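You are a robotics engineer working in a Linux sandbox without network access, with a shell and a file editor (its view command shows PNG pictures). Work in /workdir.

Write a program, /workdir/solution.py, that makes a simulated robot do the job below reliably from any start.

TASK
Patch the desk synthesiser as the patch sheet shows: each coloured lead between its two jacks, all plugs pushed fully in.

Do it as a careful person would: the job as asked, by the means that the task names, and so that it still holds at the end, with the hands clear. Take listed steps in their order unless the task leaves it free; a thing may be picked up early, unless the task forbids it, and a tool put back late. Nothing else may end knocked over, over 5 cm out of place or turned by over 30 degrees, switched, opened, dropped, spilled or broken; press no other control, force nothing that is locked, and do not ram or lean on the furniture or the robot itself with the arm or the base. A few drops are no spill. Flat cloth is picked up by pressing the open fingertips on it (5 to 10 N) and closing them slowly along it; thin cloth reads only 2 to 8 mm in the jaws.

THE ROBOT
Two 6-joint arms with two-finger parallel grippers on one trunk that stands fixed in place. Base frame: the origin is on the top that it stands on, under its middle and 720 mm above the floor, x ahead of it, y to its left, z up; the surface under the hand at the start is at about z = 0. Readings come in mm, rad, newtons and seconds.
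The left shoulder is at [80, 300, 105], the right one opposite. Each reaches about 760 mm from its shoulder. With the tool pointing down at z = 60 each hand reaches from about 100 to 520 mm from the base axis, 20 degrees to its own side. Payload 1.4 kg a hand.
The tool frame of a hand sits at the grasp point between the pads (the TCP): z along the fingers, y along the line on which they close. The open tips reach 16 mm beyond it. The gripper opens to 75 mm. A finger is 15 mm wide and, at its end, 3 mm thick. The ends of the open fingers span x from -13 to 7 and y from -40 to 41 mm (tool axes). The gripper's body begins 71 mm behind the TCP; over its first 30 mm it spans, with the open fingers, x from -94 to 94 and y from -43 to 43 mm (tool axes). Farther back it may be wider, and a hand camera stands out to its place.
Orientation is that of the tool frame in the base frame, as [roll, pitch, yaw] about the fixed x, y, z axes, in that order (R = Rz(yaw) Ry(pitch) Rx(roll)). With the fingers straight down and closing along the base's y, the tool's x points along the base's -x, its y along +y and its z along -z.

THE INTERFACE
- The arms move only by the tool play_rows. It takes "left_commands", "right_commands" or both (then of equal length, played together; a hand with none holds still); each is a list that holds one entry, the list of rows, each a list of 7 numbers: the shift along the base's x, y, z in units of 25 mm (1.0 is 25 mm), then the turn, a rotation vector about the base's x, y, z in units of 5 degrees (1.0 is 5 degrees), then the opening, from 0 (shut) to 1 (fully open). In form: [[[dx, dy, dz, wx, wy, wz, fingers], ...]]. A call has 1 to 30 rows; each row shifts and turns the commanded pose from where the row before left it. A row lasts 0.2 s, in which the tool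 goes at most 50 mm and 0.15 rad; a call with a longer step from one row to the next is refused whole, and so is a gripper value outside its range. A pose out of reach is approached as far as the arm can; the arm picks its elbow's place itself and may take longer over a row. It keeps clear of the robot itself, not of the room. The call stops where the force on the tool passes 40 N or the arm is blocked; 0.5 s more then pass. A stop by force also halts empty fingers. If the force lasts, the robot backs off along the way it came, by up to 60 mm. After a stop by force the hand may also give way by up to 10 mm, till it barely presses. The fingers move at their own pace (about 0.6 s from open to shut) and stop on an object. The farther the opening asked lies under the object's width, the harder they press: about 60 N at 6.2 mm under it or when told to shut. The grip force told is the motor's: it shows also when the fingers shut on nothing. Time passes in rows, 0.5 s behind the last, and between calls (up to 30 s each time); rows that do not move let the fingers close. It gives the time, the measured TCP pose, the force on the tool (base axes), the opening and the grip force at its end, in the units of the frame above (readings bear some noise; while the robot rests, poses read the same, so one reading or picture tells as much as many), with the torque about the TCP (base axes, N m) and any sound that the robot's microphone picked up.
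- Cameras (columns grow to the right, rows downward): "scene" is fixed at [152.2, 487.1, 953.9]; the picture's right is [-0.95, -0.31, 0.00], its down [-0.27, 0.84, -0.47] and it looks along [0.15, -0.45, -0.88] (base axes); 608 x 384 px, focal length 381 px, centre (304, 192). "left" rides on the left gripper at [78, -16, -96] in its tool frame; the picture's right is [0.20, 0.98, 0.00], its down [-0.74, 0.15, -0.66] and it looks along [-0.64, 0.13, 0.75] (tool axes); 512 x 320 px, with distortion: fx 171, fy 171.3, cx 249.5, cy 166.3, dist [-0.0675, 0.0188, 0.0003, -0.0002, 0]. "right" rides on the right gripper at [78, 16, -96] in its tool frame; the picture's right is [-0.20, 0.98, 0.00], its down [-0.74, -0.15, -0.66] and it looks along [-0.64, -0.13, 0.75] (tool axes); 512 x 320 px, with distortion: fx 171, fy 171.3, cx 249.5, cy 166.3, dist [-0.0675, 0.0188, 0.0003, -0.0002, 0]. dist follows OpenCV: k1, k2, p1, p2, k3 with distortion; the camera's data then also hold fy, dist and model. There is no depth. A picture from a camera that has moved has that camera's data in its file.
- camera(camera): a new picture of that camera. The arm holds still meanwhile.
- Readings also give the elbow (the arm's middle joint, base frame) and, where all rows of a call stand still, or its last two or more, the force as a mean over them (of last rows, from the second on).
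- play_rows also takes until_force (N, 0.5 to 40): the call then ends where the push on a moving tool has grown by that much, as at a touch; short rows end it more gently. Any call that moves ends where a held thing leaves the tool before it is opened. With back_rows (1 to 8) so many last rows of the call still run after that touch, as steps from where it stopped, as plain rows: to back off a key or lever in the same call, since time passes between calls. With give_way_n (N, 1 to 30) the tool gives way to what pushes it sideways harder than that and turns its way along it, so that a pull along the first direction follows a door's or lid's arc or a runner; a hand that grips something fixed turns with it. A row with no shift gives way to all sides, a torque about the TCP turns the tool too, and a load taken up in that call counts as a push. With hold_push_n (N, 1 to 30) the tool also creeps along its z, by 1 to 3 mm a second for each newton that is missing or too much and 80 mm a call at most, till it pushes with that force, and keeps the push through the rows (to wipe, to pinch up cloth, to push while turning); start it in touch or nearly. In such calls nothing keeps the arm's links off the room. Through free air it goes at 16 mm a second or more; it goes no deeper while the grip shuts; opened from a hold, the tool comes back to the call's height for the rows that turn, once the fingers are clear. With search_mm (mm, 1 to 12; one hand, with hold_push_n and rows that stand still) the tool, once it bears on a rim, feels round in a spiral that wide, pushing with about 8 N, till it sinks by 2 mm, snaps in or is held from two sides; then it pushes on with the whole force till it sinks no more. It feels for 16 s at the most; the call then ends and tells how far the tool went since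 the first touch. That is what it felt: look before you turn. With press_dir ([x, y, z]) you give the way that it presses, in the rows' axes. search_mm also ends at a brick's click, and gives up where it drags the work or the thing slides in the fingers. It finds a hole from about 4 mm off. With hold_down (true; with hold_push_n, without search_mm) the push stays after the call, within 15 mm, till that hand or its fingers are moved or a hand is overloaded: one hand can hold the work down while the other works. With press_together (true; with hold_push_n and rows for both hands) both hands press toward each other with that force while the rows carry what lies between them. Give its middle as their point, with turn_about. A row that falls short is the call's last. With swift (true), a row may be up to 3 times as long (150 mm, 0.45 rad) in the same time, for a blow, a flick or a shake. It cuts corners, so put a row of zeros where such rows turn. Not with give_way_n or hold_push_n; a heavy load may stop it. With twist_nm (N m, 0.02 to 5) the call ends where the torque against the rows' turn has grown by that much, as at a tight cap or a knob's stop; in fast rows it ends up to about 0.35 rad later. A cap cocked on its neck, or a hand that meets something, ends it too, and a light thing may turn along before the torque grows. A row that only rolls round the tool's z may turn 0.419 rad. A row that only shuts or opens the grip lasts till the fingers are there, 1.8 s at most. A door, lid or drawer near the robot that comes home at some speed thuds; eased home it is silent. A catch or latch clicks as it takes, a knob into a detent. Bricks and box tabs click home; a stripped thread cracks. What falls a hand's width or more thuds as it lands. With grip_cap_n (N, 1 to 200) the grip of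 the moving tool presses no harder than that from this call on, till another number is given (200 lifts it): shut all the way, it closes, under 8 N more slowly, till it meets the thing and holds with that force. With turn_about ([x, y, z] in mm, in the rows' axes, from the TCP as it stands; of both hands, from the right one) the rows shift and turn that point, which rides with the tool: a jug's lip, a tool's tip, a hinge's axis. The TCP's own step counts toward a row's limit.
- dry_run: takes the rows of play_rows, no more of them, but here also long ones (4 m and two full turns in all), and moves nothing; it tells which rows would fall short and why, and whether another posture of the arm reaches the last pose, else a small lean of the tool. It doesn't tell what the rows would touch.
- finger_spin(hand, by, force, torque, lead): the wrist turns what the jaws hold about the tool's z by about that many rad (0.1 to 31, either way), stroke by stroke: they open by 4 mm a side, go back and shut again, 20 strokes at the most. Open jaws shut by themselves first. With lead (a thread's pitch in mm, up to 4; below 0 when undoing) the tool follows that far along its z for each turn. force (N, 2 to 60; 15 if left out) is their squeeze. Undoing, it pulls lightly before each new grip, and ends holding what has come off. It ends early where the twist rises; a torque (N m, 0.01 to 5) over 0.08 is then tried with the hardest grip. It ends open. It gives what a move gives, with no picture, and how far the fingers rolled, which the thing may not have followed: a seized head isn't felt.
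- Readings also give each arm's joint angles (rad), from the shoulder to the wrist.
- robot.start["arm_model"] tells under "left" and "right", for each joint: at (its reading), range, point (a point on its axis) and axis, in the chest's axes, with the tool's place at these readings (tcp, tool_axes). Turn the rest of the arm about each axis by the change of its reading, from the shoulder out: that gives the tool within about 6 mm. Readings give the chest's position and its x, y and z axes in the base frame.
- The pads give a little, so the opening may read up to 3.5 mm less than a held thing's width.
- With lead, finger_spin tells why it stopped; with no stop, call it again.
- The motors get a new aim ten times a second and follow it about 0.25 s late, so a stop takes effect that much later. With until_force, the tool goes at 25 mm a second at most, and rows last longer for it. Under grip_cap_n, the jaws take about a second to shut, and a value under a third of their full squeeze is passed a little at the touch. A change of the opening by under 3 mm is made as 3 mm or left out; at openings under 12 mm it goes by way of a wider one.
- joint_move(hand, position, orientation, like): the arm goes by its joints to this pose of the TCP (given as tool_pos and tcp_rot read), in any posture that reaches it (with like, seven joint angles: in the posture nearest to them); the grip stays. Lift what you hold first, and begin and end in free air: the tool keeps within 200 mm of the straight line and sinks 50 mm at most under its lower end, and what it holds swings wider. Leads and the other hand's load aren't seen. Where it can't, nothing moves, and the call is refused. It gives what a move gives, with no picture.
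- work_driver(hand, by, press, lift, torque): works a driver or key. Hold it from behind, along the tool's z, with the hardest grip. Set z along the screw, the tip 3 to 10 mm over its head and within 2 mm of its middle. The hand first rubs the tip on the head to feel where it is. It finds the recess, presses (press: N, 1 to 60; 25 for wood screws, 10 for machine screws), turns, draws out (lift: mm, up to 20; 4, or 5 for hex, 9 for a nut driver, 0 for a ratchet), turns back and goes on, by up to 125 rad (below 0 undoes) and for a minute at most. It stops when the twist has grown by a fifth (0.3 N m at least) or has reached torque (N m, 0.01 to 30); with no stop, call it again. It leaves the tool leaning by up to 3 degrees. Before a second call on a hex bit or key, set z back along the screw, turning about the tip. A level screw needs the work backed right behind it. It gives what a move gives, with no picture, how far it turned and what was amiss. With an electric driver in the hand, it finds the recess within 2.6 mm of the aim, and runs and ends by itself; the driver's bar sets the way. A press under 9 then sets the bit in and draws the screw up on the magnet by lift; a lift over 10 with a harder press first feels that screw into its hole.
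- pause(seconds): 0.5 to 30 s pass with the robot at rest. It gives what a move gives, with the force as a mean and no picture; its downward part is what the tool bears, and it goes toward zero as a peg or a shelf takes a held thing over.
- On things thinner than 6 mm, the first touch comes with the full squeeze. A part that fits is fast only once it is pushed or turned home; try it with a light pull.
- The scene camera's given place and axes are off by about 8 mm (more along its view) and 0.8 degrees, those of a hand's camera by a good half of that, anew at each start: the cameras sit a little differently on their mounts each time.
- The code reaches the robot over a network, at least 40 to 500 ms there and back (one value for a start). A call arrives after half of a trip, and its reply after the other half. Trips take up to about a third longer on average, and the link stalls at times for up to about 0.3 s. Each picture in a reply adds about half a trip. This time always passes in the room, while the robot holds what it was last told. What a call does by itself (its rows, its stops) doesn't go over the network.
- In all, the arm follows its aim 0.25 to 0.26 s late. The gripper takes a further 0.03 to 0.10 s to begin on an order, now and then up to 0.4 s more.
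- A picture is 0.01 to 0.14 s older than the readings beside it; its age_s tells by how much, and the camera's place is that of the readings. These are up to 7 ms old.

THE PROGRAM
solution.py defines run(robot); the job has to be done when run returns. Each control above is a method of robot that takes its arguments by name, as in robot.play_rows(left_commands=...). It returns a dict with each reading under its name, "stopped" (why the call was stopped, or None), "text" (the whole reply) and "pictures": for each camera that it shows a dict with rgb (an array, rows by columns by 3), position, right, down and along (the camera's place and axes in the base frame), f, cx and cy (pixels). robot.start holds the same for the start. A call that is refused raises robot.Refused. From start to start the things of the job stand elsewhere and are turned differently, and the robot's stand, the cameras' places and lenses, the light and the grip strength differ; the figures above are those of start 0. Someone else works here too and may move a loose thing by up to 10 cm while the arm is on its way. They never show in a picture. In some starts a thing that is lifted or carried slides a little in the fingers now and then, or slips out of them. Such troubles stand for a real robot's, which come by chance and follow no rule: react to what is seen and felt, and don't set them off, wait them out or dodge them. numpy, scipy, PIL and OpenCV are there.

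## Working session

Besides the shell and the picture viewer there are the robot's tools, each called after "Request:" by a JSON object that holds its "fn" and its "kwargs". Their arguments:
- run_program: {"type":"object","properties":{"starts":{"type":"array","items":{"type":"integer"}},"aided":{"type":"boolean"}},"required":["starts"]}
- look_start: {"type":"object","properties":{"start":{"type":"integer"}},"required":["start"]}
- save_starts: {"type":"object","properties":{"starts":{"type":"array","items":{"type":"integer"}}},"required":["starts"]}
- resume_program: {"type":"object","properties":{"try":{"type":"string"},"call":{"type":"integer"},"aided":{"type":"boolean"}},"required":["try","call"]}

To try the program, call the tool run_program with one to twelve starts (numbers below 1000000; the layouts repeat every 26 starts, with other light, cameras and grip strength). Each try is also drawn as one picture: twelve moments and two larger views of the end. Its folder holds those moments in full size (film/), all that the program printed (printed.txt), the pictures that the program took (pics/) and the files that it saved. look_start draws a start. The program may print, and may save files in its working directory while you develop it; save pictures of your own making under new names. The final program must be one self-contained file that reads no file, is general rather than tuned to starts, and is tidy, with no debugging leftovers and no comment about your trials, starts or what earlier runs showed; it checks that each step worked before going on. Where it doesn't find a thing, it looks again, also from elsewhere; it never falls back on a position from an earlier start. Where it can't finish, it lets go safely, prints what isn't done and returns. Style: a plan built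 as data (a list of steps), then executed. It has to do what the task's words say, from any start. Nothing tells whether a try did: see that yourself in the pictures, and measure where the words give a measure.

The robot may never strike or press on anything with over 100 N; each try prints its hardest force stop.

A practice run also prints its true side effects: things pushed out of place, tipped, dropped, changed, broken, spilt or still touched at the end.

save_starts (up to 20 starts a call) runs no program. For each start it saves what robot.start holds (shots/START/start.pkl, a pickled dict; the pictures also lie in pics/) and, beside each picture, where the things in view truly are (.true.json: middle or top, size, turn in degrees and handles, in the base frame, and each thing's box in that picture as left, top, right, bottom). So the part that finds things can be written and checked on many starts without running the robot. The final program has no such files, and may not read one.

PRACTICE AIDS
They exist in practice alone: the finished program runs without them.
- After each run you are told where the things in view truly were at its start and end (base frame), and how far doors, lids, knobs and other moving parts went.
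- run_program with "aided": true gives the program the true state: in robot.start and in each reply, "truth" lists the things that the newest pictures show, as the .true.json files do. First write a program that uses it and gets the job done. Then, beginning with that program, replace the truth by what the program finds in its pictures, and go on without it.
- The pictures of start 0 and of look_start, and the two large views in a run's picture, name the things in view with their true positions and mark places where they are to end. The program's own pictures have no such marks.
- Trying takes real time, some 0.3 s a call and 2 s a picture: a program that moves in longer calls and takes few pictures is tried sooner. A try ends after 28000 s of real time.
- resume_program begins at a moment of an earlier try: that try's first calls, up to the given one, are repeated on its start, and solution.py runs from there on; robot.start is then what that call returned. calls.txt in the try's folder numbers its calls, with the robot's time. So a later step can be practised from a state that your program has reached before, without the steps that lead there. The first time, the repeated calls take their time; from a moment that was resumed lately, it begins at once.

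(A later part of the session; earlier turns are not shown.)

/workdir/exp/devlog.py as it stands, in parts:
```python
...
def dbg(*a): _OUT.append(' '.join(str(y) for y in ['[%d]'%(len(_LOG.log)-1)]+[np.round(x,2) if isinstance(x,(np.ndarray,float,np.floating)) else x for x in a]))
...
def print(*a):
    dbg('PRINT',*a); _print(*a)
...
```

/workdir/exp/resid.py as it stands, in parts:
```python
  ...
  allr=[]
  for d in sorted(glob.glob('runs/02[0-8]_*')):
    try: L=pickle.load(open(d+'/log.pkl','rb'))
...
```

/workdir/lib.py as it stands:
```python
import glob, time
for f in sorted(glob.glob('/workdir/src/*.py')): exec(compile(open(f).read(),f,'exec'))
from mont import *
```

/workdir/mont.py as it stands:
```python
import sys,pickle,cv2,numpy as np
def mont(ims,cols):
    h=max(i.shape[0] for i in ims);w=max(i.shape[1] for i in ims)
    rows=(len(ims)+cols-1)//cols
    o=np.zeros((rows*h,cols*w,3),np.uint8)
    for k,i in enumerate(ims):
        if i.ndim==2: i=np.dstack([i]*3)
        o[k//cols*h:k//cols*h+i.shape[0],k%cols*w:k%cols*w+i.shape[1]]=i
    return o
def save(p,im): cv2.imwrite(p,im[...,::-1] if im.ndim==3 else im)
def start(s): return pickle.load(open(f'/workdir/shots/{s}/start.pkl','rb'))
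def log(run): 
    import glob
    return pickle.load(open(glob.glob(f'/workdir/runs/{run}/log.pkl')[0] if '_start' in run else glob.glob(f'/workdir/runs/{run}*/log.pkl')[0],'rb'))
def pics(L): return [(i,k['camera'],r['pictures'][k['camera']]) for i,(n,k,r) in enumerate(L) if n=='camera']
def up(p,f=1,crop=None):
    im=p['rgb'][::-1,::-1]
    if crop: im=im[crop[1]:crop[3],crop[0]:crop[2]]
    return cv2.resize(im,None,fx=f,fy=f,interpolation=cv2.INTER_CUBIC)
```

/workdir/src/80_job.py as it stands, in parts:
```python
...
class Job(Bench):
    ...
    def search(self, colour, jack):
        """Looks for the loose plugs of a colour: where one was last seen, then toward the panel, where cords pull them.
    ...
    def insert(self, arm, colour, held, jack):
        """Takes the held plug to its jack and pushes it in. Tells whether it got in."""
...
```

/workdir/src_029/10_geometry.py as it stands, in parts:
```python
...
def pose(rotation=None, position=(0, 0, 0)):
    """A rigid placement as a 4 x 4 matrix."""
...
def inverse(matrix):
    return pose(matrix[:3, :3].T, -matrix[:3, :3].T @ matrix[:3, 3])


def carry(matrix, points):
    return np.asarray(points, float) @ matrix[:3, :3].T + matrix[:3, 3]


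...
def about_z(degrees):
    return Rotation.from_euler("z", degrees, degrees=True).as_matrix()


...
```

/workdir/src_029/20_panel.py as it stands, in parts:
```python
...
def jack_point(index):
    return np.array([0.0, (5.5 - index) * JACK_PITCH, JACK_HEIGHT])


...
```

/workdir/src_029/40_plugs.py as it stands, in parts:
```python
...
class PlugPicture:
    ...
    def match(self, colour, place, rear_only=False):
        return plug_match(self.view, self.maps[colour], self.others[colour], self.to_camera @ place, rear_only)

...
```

Request:
{"fn": "run_program", "kwargs": {"starts": [222,128,58,31,7,8,16,20,99,53,55,124], "aided": true}}

```text
start 222: the program ran to its end; ended at 959 s after 388 calls; force stops 0; side effects: none; picture: runs/031_start222/film.png
truly, at the start (base frame, mm): red patch lead middle [226.0, 364.0, 3.0]; red plug middle [337.0, 420.0, 6.0], turned -73.0 degrees; red plug middle [349.0, 382.0, 6.0], turned -73.0 degrees; yellow patch lead middle [324.0, -273.0, 3.0]; yellow plug middle [445.0, -247.0, 6.0], turned -87.0 degrees; yellow plug middle [447.0, -287.0, 6.0], turned -90.0 degrees; blue patch lead middle [239.0, 228.0, 3.0]; blue plug middle [340.0, 300.0, 6.0], turned -64.0 degrees; blue plug middle [358.0, 264.0, 6.0], turned -64.0 degrees; green patch lead middle [360.0, -309.0, 4.0]; green plug middle [476.0, -355.0, 6.0], turned -118.0 degrees; green plug middle [455.0, -389.0, 6.0], turned -124.0 degrees; orange patch lead middle [287.0, -514.0, 3.0]; orange plug middle [400.0, -464.0, 6.0], turned -75.0 degrees; orange plug middle [410.0, -503.0, 6.0], turned -75.0 degrees; diffuser block middle [350.0, 523.0, 53.0], turned -90.0 degrees
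truly, at the end (base frame, mm): red patch lead middle [217.0, 170.0, 15.0]; red plug middle [330.0, 122.0, 30.0], turned -95.0 degrees; red plug middle [335.0, 185.0, 30.0], turned -94.0 degrees; yellow patch lead middle [271.0, 12.0, 25.0]; yellow plug middle [315.0, -70.0, 30.0], turned -95.0 degrees; yellow plug middle [332.0, 153.0, 30.0], turned -94.0 degrees; blue patch lead middle [209.0, 67.0, 15.0]; blue plug middle [327.0, 90.0, 30.0], turned -94.0 degrees; blue plug middle [322.0, 26.0, 30.0], turned -95.0 degrees; green patch lead middle [226.0, -73.0, 13.0]; green plug middle [310.0, -134.0, 30.0], turned -95.0 degrees; green plug middle [317.0, -38.0, 30.0], turned -94.0 degrees; orange patch lead middle [194.0, -129.0, 14.0]; orange plug middle [307.0, -165.0, 30.0], turned -95.0 degrees; orange plug middle [312.0, -102.0, 30.0], turned -95.0 degrees; diffuser block middle [274.0, 599.0, 40.0], turned -87.0 degrees
The synthesiser is patched.
calls 389 real 2547 s cpu 195

start 128: the program ran to its end; ended at 1066 s after 399 calls; force stops 0; side effects: none; picture: runs/031_start128/film.png
truly, at the start (base frame, mm): red patch lead middle [457.0, 283.0, 38.0]; red plug middle [539.0, 359.0, 6.0], turned -59.0 degrees; red plug middle [561.0, 324.0, 6.0], turned -59.0 degrees; yellow patch lead middle [216.0, -291.0, 3.0]; yellow plug middle [315.0, -217.0, 6.0], turned -62.0 degrees; yellow plug middle [334.0, -252.0, 6.0], turned -62.0 degrees; blue patch lead middle [337.0, 367.0, 3.0]; blue plug middle [460.0, 380.0, 6.0], turned -93.0 degrees; blue plug middle [458.0, 340.0, 6.0], turned -93.0 degrees; green patch lead middle [328.0, -284.0, 6.0]; green plug middle [451.0, -285.0, 6.0], turned -101.0 degrees; green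 plug middle [443.0, -324.0, 6.0], turned -101.0 degrees; orange patch lead middle [380.0, -447.0, 3.0]; orange plug middle [484.0, -379.0, 6.0], turned -66.0 degrees; orange plug middle [500.0, -416.0, 6.0], turned -66.0 degrees; desk synthesiser middle [419.0, 57.0, 36.0], turned -87.0 degrees
truly, at the end (base frame, mm): red patch lead middle [235.0, 168.0, 17.0]; red plug middle [340.0, 231.0, 30.0], turned -88.0 degrees; red plug middle [343.0, 167.0, 30.0], turned -89.0 degrees; yellow patch lead middle [256.0, 85.0, 14.0]; yellow plug middle [348.0, -24.0, 30.0], turned -89.0 degrees; yellow plug middle [342.0, 199.0, 30.0], turned -88.0 degrees; blue patch lead middle [228.0, 101.0, 14.0]; blue plug middle [346.0, 71.0, 30.0], turned -89.0 degrees; blue plug middle [344.0, 135.0, 30.0], turned -88.0 degrees; green patch lead middle [231.0, -40.0, 15.0]; green plug middle [348.0, 7.0, 30.0], turned -89.0 degrees; green plug middle [350.0, -89.0, 30.0], turned -88.0 degrees; orange patch lead middle [234.0, -98.0, 15.0]; orange plug middle [351.0, -121.0, 30.0], turned -88.0 degrees; orange plug middle [349.0, -57.0, 30.0], turned -88.0 degrees; diffuser block middle [248.0, 573.0, 15.0], turned -89.0 degrees
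The synthesiser is patched.
calls 400 real 2601 s cpu 177

start 58: the program ran to its end; ended at 960 s after 371 calls; force stops 0; side effects: none; picture: runs/031_start58/film.png
truly, at the start (base frame, mm): red patch lead middle [372.0, 446.0, 3.0]; red plug middle [491.0, 482.0, 6.0], turned -82.0 degrees; red plug middle [496.0, 443.0, 6.0], turned -82.0 degrees; yellow patch lead middle [282.0, -177.0, 3.0]; yellow plug middle [404.0, -153.0, 6.0], turned -88.0 degrees; yellow plug middle [405.0, -193.0, 6.0], turned -88.0 degrees; blue patch lead middle [316.0, 313.0, 3.0]; blue plug middle [412.0, 386.0, 6.0], turned -53.0 degrees; blue plug middle [436.0, 354.0, 6.0], turned -53.0 degrees; green patch lead middle [226.0, -250.0, 3.0]; green plug middle [350.0, -234.0, 6.0], turned -92.0 degrees; green plug middle [348.0, -274.0, 6.0], turned -92.0 degrees; orange patch lead middle [396.0, -353.0, 3.0]; orange plug middle [510.0, -305.0, 6.0], turned -76.0 degrees; orange plug middle [519.0, -343.0, 6.0], turned -76.0 degrees; desk synthesiser middle [410.0, 94.0, 36.0], turned -84.0 degrees
truly, at the end (base frame, mm): red patch lead middle [205.0, 227.0, 14.0]; red plug middle [325.0, 200.0, 30.0], turned -85.0 degrees; red plug middle [319.0, 263.0, 30.0], turned -85.0 degrees; yellow patch lead middle [242.0, 112.0, 14.0]; yellow plug middle [341.0, 8.0, 30.0], turned -86.0 degrees; yellow plug middle [322.0, 231.0, 30.0], turned -84.0 degrees; blue patch lead middle [213.0, 127.0, 24.0]; blue plug middle [327.0, 168.0, 30.0], turned -84.0 degrees; blue plug middle [333.0, 104.0, 30.0], turned 95.0 degrees; green patch lead middle [230.0, -21.0, 14.0]; green plug middle [347.0, -55.0, 30.0], turned -85.0 degrees; green plug middle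 [339.0, 40.0, 30.0], turned -85.0 degrees; orange patch lead middle [232.0, -71.0, 15.0]; orange plug middle [350.0, -87.0, 30.0], turned -85.0 degrees; orange plug middle [344.0, -24.0, 30.0], turned -85.0 degrees; ball grille middle [313.0, -760.0, 143.0], turned -90.0 degrees
The synthesiser is patched.
calls 372 real 2337 s cpu 169

start 31: the program ran to its end; ended at 836 s after 337 calls; force stops 0; side effects: none; picture: runs/031_start31/film.png
truly, at the start (base frame, mm): red patch lead middle [327.0, 302.0, 3.0]; red plug middle [417.0, 384.0, 6.0], turned -62.0 degrees; red plug middle [442.0, 352.0, 6.0], turned -56.0 degrees; yellow patch lead middle [244.0, -253.0, 3.0]; yellow plug middle [367.0, -263.0, 6.0], turned -104.0 degrees; yellow plug middle [358.0, -302.0, 6.0], turned -104.0 degrees; blue patch lead middle [293.0, 305.0, 5.0]; blue plug middle [418.0, 298.0, 6.0], turned -99.0 degrees; blue plug middle [407.0, 262.0, 6.0], turned -104.0 degrees; green patch lead middle [335.0, -373.0, 3.0]; green plug middle [450.0, -328.0, 6.0], turned -78.0 degrees; green plug middle [458.0, -367.0, 6.0], turned -77.0 degrees; orange patch lead middle [441.0, -383.0, 4.0]; orange plug middle [562.0, -355.0, 6.0], turned -88.0 degrees; orange plug middle [564.0, -395.0, 6.0], turned -88.0 degrees; diffuser block middle [400.0, 523.0, 53.0], turned -90.0 degrees
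truly, at the end (base frame, mm): red patch lead middle [236.0, 133.0, 15.0]; red plug middle [348.0, 109.0, 30.0], turned -95.0 degrees; red plug middle [353.0, 173.0, 30.0], turned -94.0 degrees; yellow patch lead middle [252.0, 37.0, 14.0]; yellow plug middle [332.0, -82.0, 30.0], turned -95.0 degrees; yellow plug middle [350.0, 141.0, 30.0], turned -94.0 degrees; blue patch lead middle [229.0, 69.0, 15.0]; blue plug middle [340.0, 13.0, 30.0], turned -95.0 degrees; blue plug middle [345.0, 77.0, 30.0], turned -95.0 degrees; green patch lead middle [218.0, -97.0, 14.0]; green plug middle [327.0, -146.0, 30.0], turned -95.0 degrees; green plug middle [335.0, -51.0, 30.0], turned -94.0 degrees; orange patch lead middle [212.0, -129.0, 16.0]; orange plug middle [324.0, -178.0, 30.0], turned -95.0 degrees; orange plug middle [329.0, -114.0, 30.0], turned -95.0 degrees; diffuser block middle [324.0, 599.0, 40.0], turned -87.0 degrees
The synthesiser is patched.
calls 338 real 2189 s cpu 168

start 7: the program ran to its end; ended at 1063 s after 426 calls; force stops 0; side effects: none; picture: runs/031_start7/film.png
truly, at the start (base frame, mm): red patch lead middle [206.0, 460.0, 3.0]; red plug middle [329.0, 475.0, 6.0], turned -92.0 degrees; red plug middle [328.0, 435.0, 6.0], turned -92.0 degrees; yellow patch lead middle [322.0, -218.0, 3.0]; yellow plug middle [428.0, -154.0, 6.0], turned -68.0 degrees; yellow plug middle [443.0, -191.0, 6.0], turned -68.0 degrees; blue patch lead middle [319.0, 357.0, 3.0]; blue plug middle [429.0, 416.0, 6.0], turned -71.0 degrees; blue plug middle [442.0, 378.0, 6.0], turned -71.0 degrees; green patch lead middle [345.0, -326.0, 3.0]; green plug middle [448.0, -257.0, 6.0], turned -65.0 degrees; green plug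 middle [464.0, -293.0, 6.0], turned -65.0 degrees; orange patch lead middle [376.0, -403.0, 3.0]; orange plug middle [488.0, -348.0, 6.0], turned -73.0 degrees; orange plug middle [499.0, -386.0, 6.0], turned -73.0 degrees; desk synthesiser middle [351.0, 106.0, 36.0], turned -87.0 degrees
truly, at the end (base frame, mm): red patch lead middle [150.0, 247.0, 15.0]; red plug middle [269.0, 214.0, 30.0], turned -87.0 degrees; red plug middle [265.0, 278.0, 30.0], turned -86.0 degrees; yellow patch lead middle [184.0, 129.0, 14.0]; yellow plug middle [279.0, 22.0, 30.0], turned -87.0 degrees; yellow plug middle [267.0, 245.0, 30.0], turned -86.0 degrees; blue patch lead middle [156.0, 150.0, 15.0]; blue plug middle [274.0, 118.0, 30.0], turned -87.0 degrees; blue plug middle [270.0, 182.0, 30.0], turned -86.0 degrees; green patch lead middle [168.0, -3.0, 14.0]; green plug middle [283.0, -42.0, 30.0], turned -87.0 degrees; green plug middle [278.0, 54.0, 30.0], turned -87.0 degrees; orange patch lead middle [168.0, -55.0, 14.0]; orange plug middle [285.0, -74.0, 30.0], turned -87.0 degrees; orange plug middle [281.0, -10.0, 30.0], turned -87.0 degrees; ball grille middle [263.0, -760.0, 143.0], turned -90.0 degrees
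The synthesiser is patched.
calls 427 real 2626 s cpu 187

start 8: the program ran to its end; ended at 769 s after 348 calls; force stops 0; side effects: none; picture: runs/031_start8/film.png
truly, at the start (base frame, mm): red patch lead middle [395.0, 375.0, 3.0]; red plug middle [517.0, 356.0, 6.0], turned -89.0 degrees; yellow patch lead middle [210.0, -281.0, 3.0]; yellow plug middle [331.0, -258.0, 6.0], turned -89.0 degrees; yellow plug middle [332.0, -298.0, 6.0], turned -89.0 degrees; blue patch lead middle [269.0, 298.0, 3.0]; blue plug middle [392.0, 316.0, 6.0], turned -91.0 degrees; blue plug middle [391.0, 276.0, 6.0], turned -91.0 degrees; green patch lead middle [401.0, -237.0, 3.0]; green plug middle [522.0, -267.0, 6.0], turned -113.0 degrees; green plug middle [506.0, -304.0, 6.0], turned -113.0 degrees; orange patch lead middle [252.0, -444.0, 3.0]; orange plug middle [371.0, -410.0, 6.0], turned -83.0 degrees; orange plug middle [376.0, -450.0, 6.0], turned -83.0 degrees; diffuser block middle [400.0, 523.0, 53.0], turned -90.0 degrees; diffuser block middle [324.0, 523.0, 28.0], turned -94.0 degrees
truly, at the end (base frame, mm): red patch lead middle [243.0, 140.0, 15.0]; red plug middle [361.0, 110.0, 30.0], turned -86.0 degrees; red plug middle [357.0, 174.0, 30.0], turned -86.0 degrees; yellow patch lead middle [278.0, 25.0, 13.0]; yellow plug middle [375.0, -81.0, 30.0], turned -86.0 degrees; yellow plug middle [359.0, 142.0, 30.0], turned -85.0 degrees; blue patch lead middle [249.0, 44.0, 14.0]; blue plug middle [368.0, 15.0, 30.0], turned -86.0 degrees; blue plug middle [364.0, 78.0, 30.0], turned -86.0 degrees; green patch lead middle [352.0, -155.0, 16.0]; green plug middle [379.0, -145.0, 30.0], turned -87.0 degrees; green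 plug middle [373.0, -49.0, 30.0], turned -86.0 degrees; orange patch lead middle [264.0, -158.0, 15.0]; orange plug middle [381.0, -177.0, 30.0], turned -86.0 degrees; orange plug middle [377.0, -113.0, 30.0], turned -86.0 degrees; diffuser block middle [248.0, 523.0, 15.0], turned -89.0 degrees
The synthesiser is patched.
calls 349 real 2197 s cpu 159

start 16: the program ran to its end; ended at 813 s after 368 calls; force stops 0; side effects: none; picture: runs/031_start16/film.png
truly, at the start (base frame, mm): red patch lead middle [207.0, 321.0, 3.0]; red plug middle [320.0, 372.0, 6.0], turned -75.0 degrees; red plug middle [330.0, 334.0, 6.0], turned -75.0 degrees; yellow patch lead middle [208.0, -265.0, 3.0]; yellow plug middle [332.0, -273.0, 6.0], turned -102.0 degrees; yellow plug middle [322.0, -312.0, 6.0], turned -103.0 degrees; blue patch lead middle [299.0, 263.0, 3.0]; blue plug middle [421.0, 287.0, 6.0], turned -88.0 degrees; blue plug middle [422.0, 247.0, 6.0], turned -88.0 degrees; green patch lead middle [344.0, -285.0, 3.0]; green plug middle [462.0, -324.0, 6.0], turned -117.0 degrees; green plug middle [444.0, -359.0, 6.0], turned -117.0 degrees; orange patch lead middle [300.0, -410.0, 3.0]; orange plug middle [419.0, -446.0, 6.0], turned -116.0 degrees; orange plug middle [401.0, -482.0, 6.0], turned -116.0 degrees; diffuser block middle [400.0, 523.0, 53.0], turned -90.0 degrees
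truly, at the end (base frame, mm): red patch lead middle [204.0, 133.0, 13.0]; red plug middle [321.0, 98.0, 30.0], turned -89.0 degrees; red plug middle [320.0, 162.0, 30.0], turned -89.0 degrees; yellow patch lead middle [226.0, -10.0, 25.0]; yellow plug middle [324.0, -94.0, 30.0], turned -89.0 degrees; yellow plug middle [320.0, 130.0, 30.0], turned -89.0 degrees; blue patch lead middle [205.0, 38.0, 14.0]; blue plug middle [322.0, 2.0, 30.0], turned -89.0 degrees; blue plug middle [321.0, 66.0, 30.0], turned -89.0 degrees; green patch lead middle [241.0, -126.0, 18.0]; green plug middle [325.0, -158.0, 30.0], turned -89.0 degrees; green plug middle [323.0, -62.0, 30.0], turned -89.0 degrees; orange patch lead middle [211.0, -147.0, 15.0]; orange plug middle [326.0, -190.0, 30.0], turned -89.0 degrees; orange plug middle [325.0, -126.0, 30.0], turned -89.0 degrees; diffuser block middle [248.0, 523.0, 15.0], turned -89.0 degrees
The synthesiser is patched.
calls 369 real 2260 s cpu 170

start 20: the program ran to its end; ended at 902 s after 375 calls; force stops 0; side effects: none; picture: runs/031_start20/film.png
truly, at the start (base frame, mm): red patch lead middle [364.0, 282.0, 3.0]; red plug middle [486.0, 301.0, 6.0], turned -90.0 degrees; red plug middle [486.0, 261.0, 6.0], turned -90.0 degrees; yellow patch lead middle [391.0, -285.0, 3.0]; yellow plug middle [510.0, -265.0, 6.0], turned -84.0 degrees; yellow plug middle [515.0, -304.0, 6.0], turned -84.0 degrees; blue patch lead middle [159.0, 196.0, 3.0]; blue plug middle [244.0, 287.0, 6.0], turned -52.0 degrees; blue plug middle [268.0, 255.0, 6.0], turned -52.0 degrees; green patch lead middle [276.0, -324.0, 3.0]; green plug middle [389.0, -274.0, 6.0], turned -75.0 degrees; green plug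 middle [399.0, -312.0, 6.0], turned -75.0 degrees; orange patch lead middle [188.0, -464.0, 3.0]; orange plug middle [302.0, -417.0, 6.0], turned -77.0 degrees; orange plug middle [311.0, -456.0, 6.0], turned -77.0 degrees; new capsule middle [283.0, -715.0, 27.0], turned -90.0 degrees
truly, at the end (base frame, mm): red patch lead middle [181.0, 134.0, 13.0]; red plug middle [296.0, 95.0, 30.0], turned -91.0 degrees; red plug middle [297.0, 159.0, 30.0], turned -91.0 degrees; yellow patch lead middle [202.0, 15.0, 17.0]; yellow plug middle [293.0, -97.0, 30.0], turned -91.0 degrees; yellow plug middle [297.0, 127.0, 30.0], turned -90.0 degrees; blue patch lead middle [181.0, 25.0, 13.0]; blue plug middle [296.0, 63.0, 30.0], turned -90.0 degrees; blue plug middle [295.0, -1.0, 30.0], turned -91.0 degrees; green patch lead middle [180.0, -114.0, 16.0]; green plug middle [292.0, -161.0, 30.0], turned -91.0 degrees; green plug middle [294.0, -65.0, 30.0], turned -91.0 degrees; orange patch lead middle [177.0, -164.0, 13.0]; orange plug middle [292.0, -193.0, 30.0], turned -91.0 degrees; orange plug middle [293.0, -129.0, 30.0], turned -91.0 degrees; diffuser block middle [274.0, 599.0, 40.0], turned -87.0 degrees
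The synthesiser is patched.
calls 376 real 2358 s cpu 177

start 99: the program ran to its end; ended at 1239 s after 503 calls; force stops 0; side effects: none; picture: runs/031_start99/film.png
truly, at the start (base frame, mm): red patch lead middle [327.0, 270.0, 3.0]; red plug middle [416.0, 356.0, 6.0], turned -56.0 degrees; red plug middle [440.0, 323.0, 6.0], turned -56.0 degrees; yellow patch lead middle [256.0, -312.0, 3.0]; yellow plug middle [379.0, -306.0, 6.0], turned -97.0 degrees; yellow plug middle [375.0, -346.0, 6.0], turned -97.0 degrees; blue patch lead middle [291.0, 228.0, 3.0]; blue plug middle [409.0, 265.0, 6.0], turned -77.0 degrees; blue plug middle [416.0, 224.0, 6.0], turned -83.0 degrees; green patch lead middle [266.0, -411.0, 3.0]; green plug middle [388.0, -386.0, 6.0], turned -88.0 degrees; green plug middle [390.0, -426.0, 6.0], turned -88.0 degrees; orange patch lead middle [174.0, -528.0, 3.0]; orange plug middle [287.0, -476.0, 6.0], turned -74.0 degrees; orange plug middle [297.0, -514.0, 6.0], turned -74.0 degrees; diffuser block middle [350.0, 473.0, 53.0], turned -90.0 degrees
truly, at the end (base frame, mm): red patch lead middle [193.0, 56.0, 15.0]; red plug middle [303.0, 116.0, 30.0], turned -88.0 degrees; red plug middle [305.0, 52.0, 30.0], turned -88.0 degrees; yellow patch lead middle [235.0, -15.0, 21.0]; yellow plug middle [303.0, 84.0, 30.0], turned 92.0 degrees; yellow plug middle [311.0, -140.0, 30.0], turned -89.0 degrees; blue patch lead middle [193.0, 0.0, 17.0]; blue plug middle [308.0, -44.0, 30.0], turned -88.0 degrees; blue plug middle [306.0, 20.0, 30.0], turned -88.0 degrees; green patch lead middle [199.0, -162.0, 15.0]; green plug middle [313.0, -204.0, 30.0], turned -88.0 degrees; green plug middle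 [310.0, -108.0, 30.0], turned -88.0 degrees; orange patch lead middle [197.0, -212.0, 15.0]; orange plug middle [314.0, -236.0, 30.0], turned -88.0 degrees; orange plug middle [312.0, -172.0, 30.0], turned -88.0 degrees; diffuser block middle [198.0, 473.0, 15.0], turned -89.0 degrees
red lead into OSCILLATOR PITCH: the right arm fell short of [271.  50. 105.]
red lead into OSCILLATOR PITCH: the right arm fell short of [270.  50. 105.]
The synthesiser is patched.
calls 504 real 3052 s cpu 223

start 53: the program ran to its end; ended at 848 s after 385 calls; force stops 0; side effects: none; picture: runs/031_start53/film.png
truly, at the start (base frame, mm): red patch lead middle [388.0, 319.0, 3.0]; red plug middle [511.0, 302.0, 6.0], turned -107.0 degrees; red plug middle [500.0, 264.0, 6.0], turned -107.0 degrees; yellow patch lead middle [212.0, -389.0, 3.0]; yellow plug middle [302.0, -303.0, 6.0], turned -55.0 degrees; yellow plug middle [324.0, -336.0, 6.0], turned -55.0 degrees; blue patch lead middle [257.0, 205.0, 3.0]; blue plug middle [381.0, 201.0, 6.0], turned -102.0 degrees; blue plug middle [373.0, 161.0, 6.0], turned -102.0 degrees; green patch lead middle [375.0, -436.0, 5.0]; green plug middle [466.0, -353.0, 6.0], turned -55.0 degrees; green plug middle [489.0, -386.0, 6.0], turned -56.0 degrees; orange patch lead middle [377.0, -484.0, 3.0]; orange plug middle [501.0, -462.0, 6.0], turned -84.0 degrees; orange plug middle [497.0, -502.0, 6.0], turned -92.0 degrees; diffuser block middle [400.0, 423.0, 53.0], turned -90.0 degrees
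truly, at the end (base frame, mm): red patch lead middle [264.0, 52.0, 14.0]; red plug middle [380.0, 14.0, 30.0], turned -91.0 degrees; red plug middle [380.0, 77.0, 30.0], turned -90.0 degrees; yellow patch lead middle [301.0, -66.0, 16.0]; yellow plug middle [380.0, 45.0, 30.0], turned -90.0 degrees; yellow plug middle [379.0, -178.0, 30.0], turned -91.0 degrees; blue patch lead middle [263.0, -45.0, 15.0]; blue plug middle [379.0, -82.0, 30.0], turned -90.0 degrees; blue plug middle [380.0, -19.0, 30.0], turned -90.0 degrees; green patch lead middle [266.0, -196.0, 15.0]; green plug middle [379.0, -242.0, 30.0], turned -91.0 degrees; green plug middle [379.0, -147.0, 30.0], turned -90.0 degrees; orange patch lead middle [262.0, -246.0, 15.0]; orange plug middle [379.0, -274.0, 30.0], turned -91.0 degrees; orange plug middle [379.0, -210.0, 30.0], turned -90.0 degrees; diffuser block middle [248.0, 499.0, 15.0], turned -96.0 degrees
The synthesiser is patched.
calls 386 real 2253 s cpu 179

start 55: the program ran to its end; ended at 816 s after 320 calls; force stops 0; side effects: none; picture: runs/031_start55/film.png
truly, at the start (base frame, mm): red patch lead middle [435.0, 315.0, 3.0]; red plug middle [559.0, 304.0, 6.0], turned -104.0 degrees; red plug middle [549.0, 265.0, 6.0], turned -104.0 degrees; yellow patch lead middle [263.0, -341.0, 3.0]; yellow plug middle [383.0, -310.0, 6.0], turned -85.0 degrees; yellow plug middle [387.0, -350.0, 6.0], turned -85.0 degrees; blue patch lead middle [210.0, 184.0, 3.0]; blue plug middle [326.0, 227.0, 6.0], turned -79.0 degrees; blue plug middle [334.0, 187.0, 6.0], turned -79.0 degrees; green patch lead middle [401.0, -448.0, 3.0]; orange patch lead middle [239.0, -576.0, 3.0]; orange plug middle [345.0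, -513.0, 6.0], turned -68.0 degrees; orange plug middle [360.0, -550.0, 6.0], turned -68.0 degrees; diffuser block middle [400.0, 473.0, 53.0], turned -90.0 degrees; diffuser block middle [324.0, 473.0, 28.0], turned -94.0 degrees; diffuser block middle [248.0, 473.0, 15.0], turned -89.0 degrees
truly, at the end (base frame, mm): red patch lead middle [242.0, 104.0, 15.0]; red plug middle [356.0, 60.0, 30.0], turned -94.0 degrees; red plug middle [360.0, 123.0, 30.0], turned -94.0 degrees; yellow patch lead middle [260.0, -15.0, 17.0]; yellow plug middle [343.0, -132.0, 30.0], turned -94.0 degrees; yellow plug middle [358.0, 91.0, 30.0], turned -93.0 degrees; blue patch lead middle [235.0, 6.0, 13.0]; blue plug middle [349.0, -36.0, 30.0], turned -94.0 degrees; blue plug middle [353.0, 27.0, 30.0], turned -94.0 degrees; green patch lead middle [229.0, -144.0, 14.0]; green plug middle [345.0, -100.0, 30.0], turned -94.0 degrees; orange patch lead middle [223.0, -192.0, 15.0]; orange plug middle [341.0, -164.0, 30.0], turned -94.0 degrees; diffuser block middle [248.0, 625.0, 28.0], turned -85.0 degrees; diffuser block middle [248.0, 549.0, 15.0], turned -96.0 degrees; diffuser block middle [324.0, 549.0, 40.0], turned -87.0 degrees
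The synthesiser is patched.
calls 321 real 2165 s cpu 171

start 124: the program ran to its end; ended at 968 s after 382 calls; force stops 0; side effects: none; picture: runs/031_start124/film.png
truly, at the start (base frame, mm): red patch lead middle [364.0, 282.0, 3.0]; red plug middle [486.0, 301.0, 6.0], turned -90.0 degrees; red plug middle [486.0, 261.0, 6.0], turned -90.0 degrees; yellow patch lead middle [391.0, -285.0, 3.0]; yellow plug middle [510.0, -265.0, 6.0], turned -84.0 degrees; yellow plug middle [515.0, -304.0, 6.0], turned -84.0 degrees; blue patch lead middle [159.0, 196.0, 3.0]; blue plug middle [244.0, 287.0, 6.0], turned -52.0 degrees; blue plug middle [268.0, 255.0, 6.0], turned -52.0 degrees; green patch lead middle [276.0, -324.0, 3.0]; green plug middle [389.0, -274.0, 6.0], turned -75.0 degrees; green plug middle [399.0, -312.0, 6.0], turned -75.0 degrees; orange patch lead middle [188.0, -464.0, 3.0]; orange plug middle [302.0, -417.0, 6.0], turned -77.0 degrees; orange plug middle [311.0, -456.0, 6.0], turned -77.0 degrees; new capsule middle [283.0, -715.0, 27.0], turned -90.0 degrees
truly, at the end (base frame, mm): red patch lead middle [185.0, 135.0, 13.0]; red plug middle [300.0, 96.0, 30.0], turned -92.0 degrees; red plug middle [301.0, 160.0, 30.0], turned -91.0 degrees; yellow patch lead middle [207.0, 18.0, 18.0]; yellow plug middle [295.0, -96.0, 30.0], turned -92.0 degrees; yellow plug middle [301.0, 128.0, 30.0], turned -91.0 degrees; blue patch lead middle [182.0, 39.0, 14.0]; blue plug middle [297.0, 0.0, 30.0], turned -92.0 degrees; blue plug middle [299.0, 64.0, 30.0], turned -91.0 degrees; green patch lead middle [181.0, -113.0, 17.0]; green plug middle [293.0, -160.0, 30.0], turned -92.0 degrees; green plug middle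 [296.0, -64.0, 30.0], turned -91.0 degrees; orange patch lead middle [178.0, -161.0, 13.0]; orange plug middle [292.0, -192.0, 30.0], turned -92.0 degrees; orange plug middle [294.0, -128.0, 30.0], turned -91.0 degrees; diffuser block middle [274.0, 599.0, 40.0], turned -87.0 degrees
The synthesiser is patched.
calls 383 real 2383 s cpu 196
```

```bash
cd /workdir; cat > exp/var.py <<'P'
import glob,re,sys
import numpy as np
np.set_printoptions(linewidth=220,suppress=True,precision=1)
MED={0:.55,1:.85,2:.44,3:.27,5:.4,7:.37,8:.72,9:.95,10:.37,11:.9}
out={}
for d in sorted(glob.glob(f'runs/{sys.argv[1]}*')):
    L=open(d+'/dbg.txt').read().split('\n')
    for i,l in enumerate(L):
        m=re.search(r'variant (\w) (\d+)',l)
        if m:
            s=next((x for x in L[i:i+14] if re.search(r'seating %s '%m[2],x)),None)
            if s and int(m[2]) in MED:
                v=float(re.search(r'seating \d+ \[\s*(\S+)',s)[1]); out.setdefault(m[1],[]).append(v-MED[int(m[2])])
                if v-MED[int(m[2])]>.6: print(d[5:],m[1],m[2],s)
    print(d[5:],'reseats',sum(' gripped ' in l for l in L),'checks',sum('STEP check all' in l for l in L))
for k,v in out.items(): print(k,len(v),np.sort(v))
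P
python3 exp/var.py 031; sed -i "s#glob.glob('runs/02\[0-8\]_\*')#glob.glob('runs/'+sys.argv[1]+'_*')#" exp/resid.py; python3 exp/resid.py 031
```

```text
031_start124 B 8 [184] seating 8 [ 1.36 -0.13] 0.96
031_start124 A 1 [228] seating 1 [ 6.11 -1.12] 0.95
031_start124 A 9 [301] seating 9 [3.7  0.05] 0.96
031_start124 reseats 3 checks 1
031_start128 A 1 [109] seating 1 [ 6.71 -0.72] 0.95
031_start128 A 3 [152] seating 3 [1.55 0.17] 0.94
031_start128 reseats 2 checks 1
031_start16 B 9 [288] seating 9 [3.84 0.46] 0.96
031_start16 reseats 2 checks 1
031_start20 A 1 [211] seating 1 [ 6.46 -1.46] 0.95
031_start20 A 11 [256] seating 11 [1.99 0.22] 0.96
031_start20 A 9 [294] seating 9 [2.26 0.07] 0.96
031_start20 reseats 3 checks 1
031_start222 A 8 [122] seating 8 [ 1.63 -0.15] 0.95
031_start222 B 1 [167] seating 1 [ 3.37 -1.02] 0.94
031_start222 B 11 [318] seating 11 [4.13 0.55] 0.95
031_start222 B 9 [358] seating 9 [1.72 0.14] 0.95
031_start222 reseats 4 checks 1
031_start31 reseats 0 checks 1
031_start53 B 3 [128] seating 3 [0.91 0.11] 0.93
031_start53 A 10 [182] seating 10 [1.3  0.26] 0.95
031_start53 reseats 1 checks 2
031_start55 reseats 0 checks 1
031_start58 B 0 [242] seating 0 [ 1.89 -0.6 ] 0.95
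031_start58 B 2 [282] seating 2 [ 1.9  -0.05] 0.96
031_start58 reseats 2 checks 1
031_start7 A 0 [156] seating 0 [ 1.53 -0.47] 0.96
031_start7 A 10 [311] seating 10 [1.35 0.13] 0.94
031_start7 reseats 3 checks 1
031_start8 reseats 0 checks 1
031_start99 A 7 [208] seating 7 [ 2.04 -0.03] 0.96
031_start99 reseats 1 checks 1
A 60 [-0.6 -0.5 -0.5 -0.4 -0.4 -0.4 -0.4 -0.4 -0.4 -0.3 -0.2 -0.2 -0.2 -0.2 -0.2 -0.1 -0.1 -0.1 -0.1 -0.1 -0.1 -0.1 -0.  -0.  -0.  -0.  -0.   0.   0.   0.   0.1  0.1  0.1  0.1  0.1  0.1  0.2  0.2  0.2  0.2  0.2  0.3  0.3
  0.3  0.4  0.4  0.5  0.5  0.9  0.9  1.   1.   1.1  1.3  1.3  1.7  2.8  5.3  5.6  5.9]
B 60 [-0.9 -0.5 -0.5 -0.5 -0.4 -0.4 -0.4 -0.3 -0.3 -0.2 -0.2 -0.2 -0.1 -0.1 -0.1 -0.1 -0.1 -0.1 -0.1 -0.1 -0.  -0.  -0.  -0.  -0.   0.   0.   0.   0.   0.   0.1  0.1  0.1  0.1  0.1  0.2  0.2  0.2  0.2  0.2  0.2  0.2  0.2
  0.2  0.2  0.2  0.3  0.3  0.3  0.4  0.4  0.5  0.6  0.6  0.8  1.3  1.5  2.5  2.9  3.2]
031_start124 10 [ 0.7 -0.2 -0.   0.1  0.4 -0.3 -0.2 -0.1  0.1  0.2] 
031_start128 10 [ 1.3  0.2  0.1 -0.  -0.3 -0.5  0.3  0.2  0.1 -0. ] <<<
031_start16 10 [-0.4  0.2 -0.3  0.3  0.4  0.5  0.1 -0.4  0.2 -0.3] 
031_start20 10 [ 0.3 -0.2  0.3 -0.2 -0.2 -0.2  0.3 -0.1  0.4 -0.1] 
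031_start222 10 [-0.3  0.2 -0.2  0.3  0.2  0.2 -0.3  0.2 -0.4  0.2] 
031_start31 10 [ 0.   0.4 -0.2  0.1 -0.1 -0.4  0.1  0.4 -0.2  0.2] 
031_start53 10 [ 0.1 -0.  -0.1 -0.3  0.5  0.3  0.1  0.  -0.1 -0.2] 
031_start55 10 [-0.1 -0.2 -0.2  0.6  0.4  0.2  0.1 -0.  -0.1 -0.2] 
031_start58 10 [ 0.1 -0.1 -0.4  0.4  0.1 -0.3  0.5  0.3 -0.  -0.2] 
031_start7 10 [ 0.1 -0.1 -0.3  0.5  0.1 -0.4  0.4  0.2  0.  -0.2] 
031_start8 10 [-0.   0.2  0.5 -0.3  0.1 -0.5 -0.2 -0.   0.2  0.4] 
031_start99 10 [-0.  1. -0. -0. -0. -0. -0.  0.  0.  0.] <<<
120 (array([ 0,  1, 57, 57,  3,  1,  0,  1,  0,  0,  0]), array([-2. , -1. , -0.5,  0. ,  0.5,  0.8,  1. ,  1.2,  1.5,  2. ,  3. ,  9. ]))
```

```bash
cd /workdir; cat > exp/seatseq.py <<'P'
import sys,re; sys.path.insert(0,'/workdir')
from lib import *
np.set_printoptions(linewidth=200,suppress=True,precision=1)
COL={0:'red',2:'red',1:'yellow',8:'yellow',3:'blue',5:'blue',7:'green',10:'green',9:'orange',11:'orange'}
for a in sys.argv[1:]:
    run,j,i1=a.split(':'); j=int(j); i1=int(i1)
    L=log(run); D=open(f'runs/{run}/dbg.txt').read().split('\n'); print(run,j)
    i0=max(int(re.match(r'\[(\d+)',l)[1]) for l in D if 'aimed' in l and int(re.match(r'\[(\d+)',l)[1])<i1)
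    for i in range(i0,i1+1):
        n,k,r=L[i]; T=r.get('truth') or []
        S=[t for t in T if t['name']=='desk synthesiser']
        if S: P=pose(about_z((S[0]['yaw']+180)%180-90),(*S[0]['centre'][:2],0))@pose(None,(-66,0,0))
        else: continue
        t=min((t for t in T if t['name']==COL[j]+' plug'),key=lambda t:abs(carry(inverse(P),t['centre'])[1]-jack_point(j)[1]))
        print(' ',i,t['centre'],t['yaw'],t['tilt'],'syn',S[0]['centre'][:2],S[0]['yaw'],'|',' '.join(l.split('] ',1)[1] for l in D if l.startswith(f'[{i}]'))[:90], r.get('heard',''))
P
python3 exp/seatseq.py 031_start124:9:301 031_start16:9:288 031_start222:1:167 031_start222:11:318 031_start58:0:242 031_start58:2:282 031_start20:9:294 031_start99:7:208 031_start124:1:228
```

```text
031_start124 9
  291 [276.0, -126.0, 30.0] -92.0 90 syn [374.0, -18.0] -92.0 | aimed 0.5 [0. 0.] [ 0.63 -0.28 -0.53] 
  292 [289.0, -127.0, 30.0] -92.0 91 syn [374.0, -18.0] -92.0 | press [15 16] [16.3  -3.09  1.41] [-7.4  0.2 -0.4]  
  293 [289.0, -127.0, 30.0] -92.0 91 syn [374.0, -18.0] -92.0 | stuck [11.75  0.19 -0.1 ] 9.0 variant A 9 
  294 [289.0, -127.0, 30.0] -92.0 91 syn [374.0, -18.0] -92.0 | press [18.3 18. ] [16.51 -3.42  1.03] [-10.4   0.2   0.5]  
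  295 [291.0, -128.0, 30.0] -91.0 91 syn [376.0, -18.0] -91.0 | press [18.51 21.  ] [18.69 -3.68  0.99] [-8.6  0.5  0. ]  
  296 [291.0, -128.0, 30.0] -91.0 90 syn [376.0, -18.0] -91.0 |  
  297 [291.0, -128.0, 30.0] -91.0 90 syn [376.0, -18.0] -91.0 | press [20.69 13.  ] [18.57 -3.95  0.92] [-8.8 -1.2  2.1]  
  298 [291.0, -128.0, 30.0] -92.0 90 syn [376.0, -18.0] -91.0 | press [15.87  0.  ] [15.36 -0.96  0.07] [ 0.3 -0.1  0.6]  
  299 [291.0, -128.0, 30.0] -92.0 90 syn [376.0, -18.0] -91.0 |  
  300 [291.0, -128.0, 30.0] -92.0 90 syn [376.0, -18.0] -91.0 |  
  301 [291.0, -128.0, 30.0] -92.0 90 syn [376.0, -18.0] -91.0 | seating 9 [3.7  0.05] 0.96 
031_start16 9
  280 [307.0, -124.0, 31.0] -90.0 91 syn [399.0, -13.0] -90.0 | aimed 0.5 [0. 0.] [0.37 0.52 0.2 ] 
  281 [319.0, -126.0, 30.0] -90.0 91 syn [400.0, -13.0] -89.0 | press [15 16] [15.22 -1.77  0.47] [-7.3 -0.9 -1.3]  
  282 [319.0, -126.0, 30.0] -90.0 91 syn [400.0, -13.0] -89.0 | stuck [10.36  0.13 -0.63] 9.0 variant B 9 
  283 [321.0, -126.0, 30.0] -89.0 91 syn [401.0, -13.0] -89.0 | press [17.22 18.  ] [16.5  -2.2   0.33] [-8.7 -1.3  0.7]  
  284 [322.0, -127.0, 30.0] -89.0 91 syn [401.0, -13.0] -89.0 | press [18.5 21. ] [17.33 -2.67  0.07] [-8.7  0.5  1.5]  
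  285 [322.0, -126.0, 30.0] -89.0 91 syn [401.0, -13.0] -89.0 | press [14.63  0.  ] [14.91 -1.18 -0.6 ] [-1.  -1.7 -0.6]  
  286 [322.0, -126.0, 30.0] -89.0 91 syn [401.0, -13.0] -89.0 |  
  287 [322.0, -126.0, 30.0] -89.0 91 syn [401.0, -13.0] -89.0 |  
  288 [322.0, -126.0, 30.0] -89.0 91 syn [401.0, -13.0] -89.0 | seating 9 [3.84 0.46] 0.96 
031_start222 1
  154 [296.0, 159.0, 29.0] -95.0 89 syn [379.0, 7.0] -94.0 | aimed 0.5 [0. 0.] [ 0.52  0.11 -0.41] 
  155 [310.0, 157.0, 30.0] -95.0 90 syn [379.0, 7.0] -94.0 | press [15 16] [17.68 -0.93  1.88] [-9.1  1.3 -0.2]  
  156 [310.0, 157.0, 30.0] -95.0 90 syn [379.0, 7.0] -94.0 | stuck [11.6  -0.11  0.91] 9.0 variant B 1 
  157 [311.0, 157.0, 30.0] -95.0 90 syn [380.0, 7.0] -94.0 | press [19.68 18.  ] [19.3  -0.75  1.55] [-10.    1.5   3.8]  
  158 [329.0, 159.0, 30.0] -96.0 91 syn [390.0, 6.0] -97.0 | press [21.3 21. ] [36.08  1.39  2.35] [-7.3  4.8  1.8] snap snap
  159 [328.0, 158.0, 30.0] -95.0 90 syn [390.0, 6.0] -97.0 | press [33.38  0.  ] [32.58  1.83  1.51] [-2.2 -1.5 -0.5]  
  160 [328.0, 159.0, 30.0] -96.0 90 syn [390.0, 6.0] -97.0 |  
  161 [328.0, 158.0, 30.0] -95.0 91 syn [390.0, 6.0] -97.0 |  
  162 [328.0, 159.0, 30.0] -95.0 90 syn [390.0, 6.0] -97.0 | press [16. 15.] [17.18  0.11  0.43] [-9.4  1.9  2. ]  
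  163 [328.0, 158.0, 30.0] -95.0 90 syn [390.0, 6.0] -97.0 | press [14.48  0.  ] [13.86  0.23 -0.31] [-0.9  1.2  0.9]  
  164 [328.0, 159.0, 30.0] -96.0 90 syn [390.0, 6.0] -97.0 |  
  165 [328.0, 159.0, 30.0] -96.0 90 syn [390.0, 6.0] -97.0 |  
  166 [328.0, 159.0, 30.0] -96.0 90 syn [390.0, 6.0] -97.0 |  
  167 [328.0, 159.0, 30.0] -96.0 90 syn [390.0, 6.0] -97.0 | panel moved [11.32  4.48  0.27  0.    0.01 -0.05] 0.71 seating 1 [ 3.37 -1.02] 0.94 
031_start222 11
  311 [277.0, -155.0, 30.0] -97.0 90 syn [391.0, 6.0] -97.0 | aimed 0.5 [0. 0.] [-0.2   0.81 -0.16] 
  312 [296.0, -161.0, 30.0] -98.0 91 syn [395.0, 5.0] -96.0 | press [15 16] [20.76 -2.14  1.37] [-5.5 -1.  -4. ]  
  313 [296.0, -161.0, 30.0] -98.0 91 syn [395.0, 5.0] -96.0 | panel weak 0.28 5 stuck [ 9.6   0.21 -0.16] 9.0 variant B 11 
  314 [303.0, -164.0, 30.0] -97.0 91 syn [399.0, 4.0] -95.0 | press [22.76 18.  ] [28.46 -4.12  1.3 ] [-5.7  0.  -0.9]  
  315 [303.0, -164.0, 30.0] -97.0 90 syn [399.0, 4.0] -95.0 | press [25.76  0.  ] [26.82 -4.63  0.33] [-0.8 -0.5 -0.2]  
  316 [303.0, -165.0, 30.0] -95.0 90 syn [399.0, 4.0] -95.0 |  
  317 [303.0, -165.0, 30.0] -95.0 90 syn [399.0, 4.0] -95.0 |  
  318 [303.0, -165.0, 30.0] -95.0 90 syn [399.0, 4.0] -95.0 | seating 11 [4.13 0.55] 0.95 
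031_start58 0
  233 [298.0, 259.0, 30.0] -83.0 91 syn [410.0, 94.0] -84.0 | aimed 0.5 [0. 0.] [ 0.72 -0.32 -0.02] 
  234 [318.0, 263.0, 29.0] -83.0 92 syn [413.0, 95.0] -85.0 | press [15 16] [21.99  1.86  1.25] [-5.2  0.9 -6.1] snap variant B 0 snap
  235 [317.0, 263.0, 30.0] -84.0 91 syn [413.0, 95.0] -85.0 | press [19.29  0.  ] [19.54  1.2  -0.58] [-1.1  0.4 -1.9]  
  236 [317.0, 263.0, 30.0] -84.0 91 syn [413.0, 95.0] -85.0 |  
  237 [317.0, 262.0, 30.0] -83.0 91 syn [413.0, 95.0] -85.0 |  
  238 [317.0, 263.0, 30.0] -84.0 91 syn [413.0, 95.0] -85.0 | press [16. 15.] [16.3   0.91  0.9 ] [-8.2 -0.2  1.1]  
  239 [317.0, 263.0, 30.0] -83.0 91 syn [413.0, 95.0] -85.0 | press [13.6  0. ] [13.74 -0.63 -0.  ] [-1.5  1.5 -0.6]  
  240 [317.0, 263.0, 30.0] -84.0 91 syn [413.0, 95.0] -85.0 |  
  241 [317.0, 263.0, 30.0] -84.0 91 syn [413.0, 95.0] -85.0 |  
  242 [317.0, 263.0, 30.0] -84.0 91 syn [413.0, 95.0] -85.0 | seating 0 [ 1.89 -0.6 ] 0.95 
031_start58 2
  273 [310.0, 198.0, 30.0] -85.0 91 syn [413.0, 95.0] -85.0 | aimed 0.5 [0. 0.] [0.01 0.1  0.14] 
  274 [323.0, 199.0, 29.0] -85.0 92 syn [413.0, 95.0] -85.0 | press [15 16] [15.41  1.27  1.23] [-10.1  -1.3  -0.4] snap variant B 2 snap
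  275 [323.0, 199.0, 29.0] -85.0 92 syn [413.0, 95.0] -85.0 | press [12.71  0.  ] [12.8   0.34 -0.16] [-1.7 -0.7 -0.2]  
  276 [323.0, 199.0, 30.0] -85.0 91 syn [413.0, 95.0] -85.0 |  
  277 [323.0, 199.0, 30.0] -85.0 91 syn [413.0, 95.0] -85.0 |  
  278 [324.0, 199.0, 30.0] -85.0 91 syn [413.0, 95.0] -85.0 | press [16. 15.] [16.66  1.06  0.98] [-7.8 -0.1  0.4]  
  279 [324.0, 199.0, 30.0] -85.0 91 syn [413.0, 95.0] -85.0 | press [13.96  0.  ] [14.39 -0.36  0.26] [0.3 0.4 0.2]  
  280 [324.0, 199.0, 30.0] -85.0 91 syn [413.0, 95.0] -85.0 |  
  281 [324.0, 199.0, 30.0] -85.0 91 syn [413.0, 95.0] -85.0 |  
  282 [324.0, 199.0, 30.0] -85.0 91 syn [413.0, 95.0] -85.0 | seating 2 [ 1.9  -0.05] 0.96 
031_start20 9
  287 [279.0, -129.0, 30.0] -91.0 90 syn [373.0, -18.0] -91.0 | aimed 0.5 [0. 0.] [ 0.2  -0.1  -0.65] 
  288 [292.0, -129.0, 30.0] -91.0 91 syn [373.0, -18.0] -91.0 | press [15 16] [15.82 -2.24  1.29] [-9.1  1.2 -1.5] snap variant A 9 snap
  289 [291.0, -129.0, 30.0] -91.0 90 syn [374.0, -18.0] -91.0 |  
  290 [291.0, -129.0, 30.0] -90.0 90 syn [374.0, -18.0] -91.0 | press [17.82 13.  ] [15.32 -2.43  0.7 ] [-10.5   0.2   0.6]  
  291 [291.0, -129.0, 30.0] -91.0 90 syn [374.0, -18.0] -91.0 | press [12.62  0.  ] [12.65 -0.12 -0.13] [0.5 1.5 0.2]  
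  292 [291.0, -129.0, 30.0] -91.0 90 syn [374.0, -18.0] -91.0 |  
  293 [291.0, -129.0, 30.0] -91.0 90 syn [374.0, -18.0] -91.0 |  
  294 [291.0, -129.0, 30.0] -91.0 90 syn [374.0, -18.0] -91.0 | seating 9 [2.26 0.07] 0.96 
031_start99 7
  201 [294.0, -107.0, 30.0] -88.0 90 syn [386.0, -57.0] -88.0 | aimed 0.5 [0. 0.] [0.78 0.96 0.24] 
  202 [307.0, -108.0, 30.0] -88.0 91 syn [386.0, -57.0] -88.0 | press [15 16] [15.78 -1.3   1.75] [-9.3 -0.5 -1.4] snap variant A 7 snap
  203 [307.0, -108.0, 30.0] -88.0 90 syn [386.0, -57.0] -88.0 |  
  204 [307.0, -108.0, 30.0] -88.0 90 syn [386.0, -57.0] -88.0 | press [17.78 13.  ] [15.71 -1.35  1.33] [-10.8   1.2   1.7]  
  205 [307.0, -108.0, 30.0] -88.0 90 syn [386.0, -57.0] -88.0 | press [13.01  0.  ] [13.28 -0.91  0.51] [-0.3 -0.6  2.2]  
  206 [307.0, -108.0, 30.0] -88.0 90 syn [386.0, -57.0] -88.0 |  
  207 [307.0, -108.0, 30.0] -88.0 90 syn [386.0, -57.0] -88.0 |  
  208 [307.0, -108.0, 30.0] -88.0 90 syn [386.0, -57.0] -88.0 | seating 7 [ 2.04 -0.03] 0.96 
031_start124 1
  218 [281.0, 130.0, 30.0] -90.0 85 syn [371.0, -18.0] -92.0 | aimed 1.5 [0. 0.] [ 1.57 -0.63 -0.06] 
  219 [291.0, 128.0, 31.0] -89.0 86 syn [371.0, -18.0] -92.0 | press [15 16] [15.41 -3.97  2.56] [-9.   2.1  1.4]  
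  220 [291.0, 128.0, 31.0] -89.0 86 syn [371.0, -18.0] -92.0 | stuck [9.06 0.28 2.54] 9.0 variant A 1 
  221 [291.0, 128.0, 31.0] -89.0 86 syn [371.0, -18.0] -92.0 | press [17.41 18.  ] [15.52 -3.92  1.86] [-10.1   1.3   3.1]  
  222 [295.0, 129.0, 31.0] -89.0 87 syn [373.0, -18.0] -92.0 | press [17.52 21.  ] [19.23 -3.13  1.77] [-9.   0.1  1.8]  
  223 [295.0, 129.0, 31.0] -89.0 87 syn [373.0, -18.0] -92.0 |  
  224 [295.0, 129.0, 31.0] -89.0 87 syn [373.0, -18.0] -92.0 | press [21.23 13.  ] [19.61 -3.51  1.14] [-9.3 -1.   2.4]  
  225 [295.0, 129.0, 31.0] -90.0 87 syn [373.0, -18.0] -92.0 | press [16.91  0.  ] [16.13 -0.44  0.71] [-2.6 -3.1 -0.6]  
  226 [294.0, 129.0, 30.0] -91.0 90 syn [373.0, -18.0] -92.0 |  
  227 [294.0, 129.0, 30.0] -91.0 90 syn [373.0, -18.0] -92.0 |  
  228 [294.0, 129.0, 30.0] -91.0 90 syn [373.0, -18.0] -92.0 | seating 1 [ 6.11 -1.12] 0.95 
```

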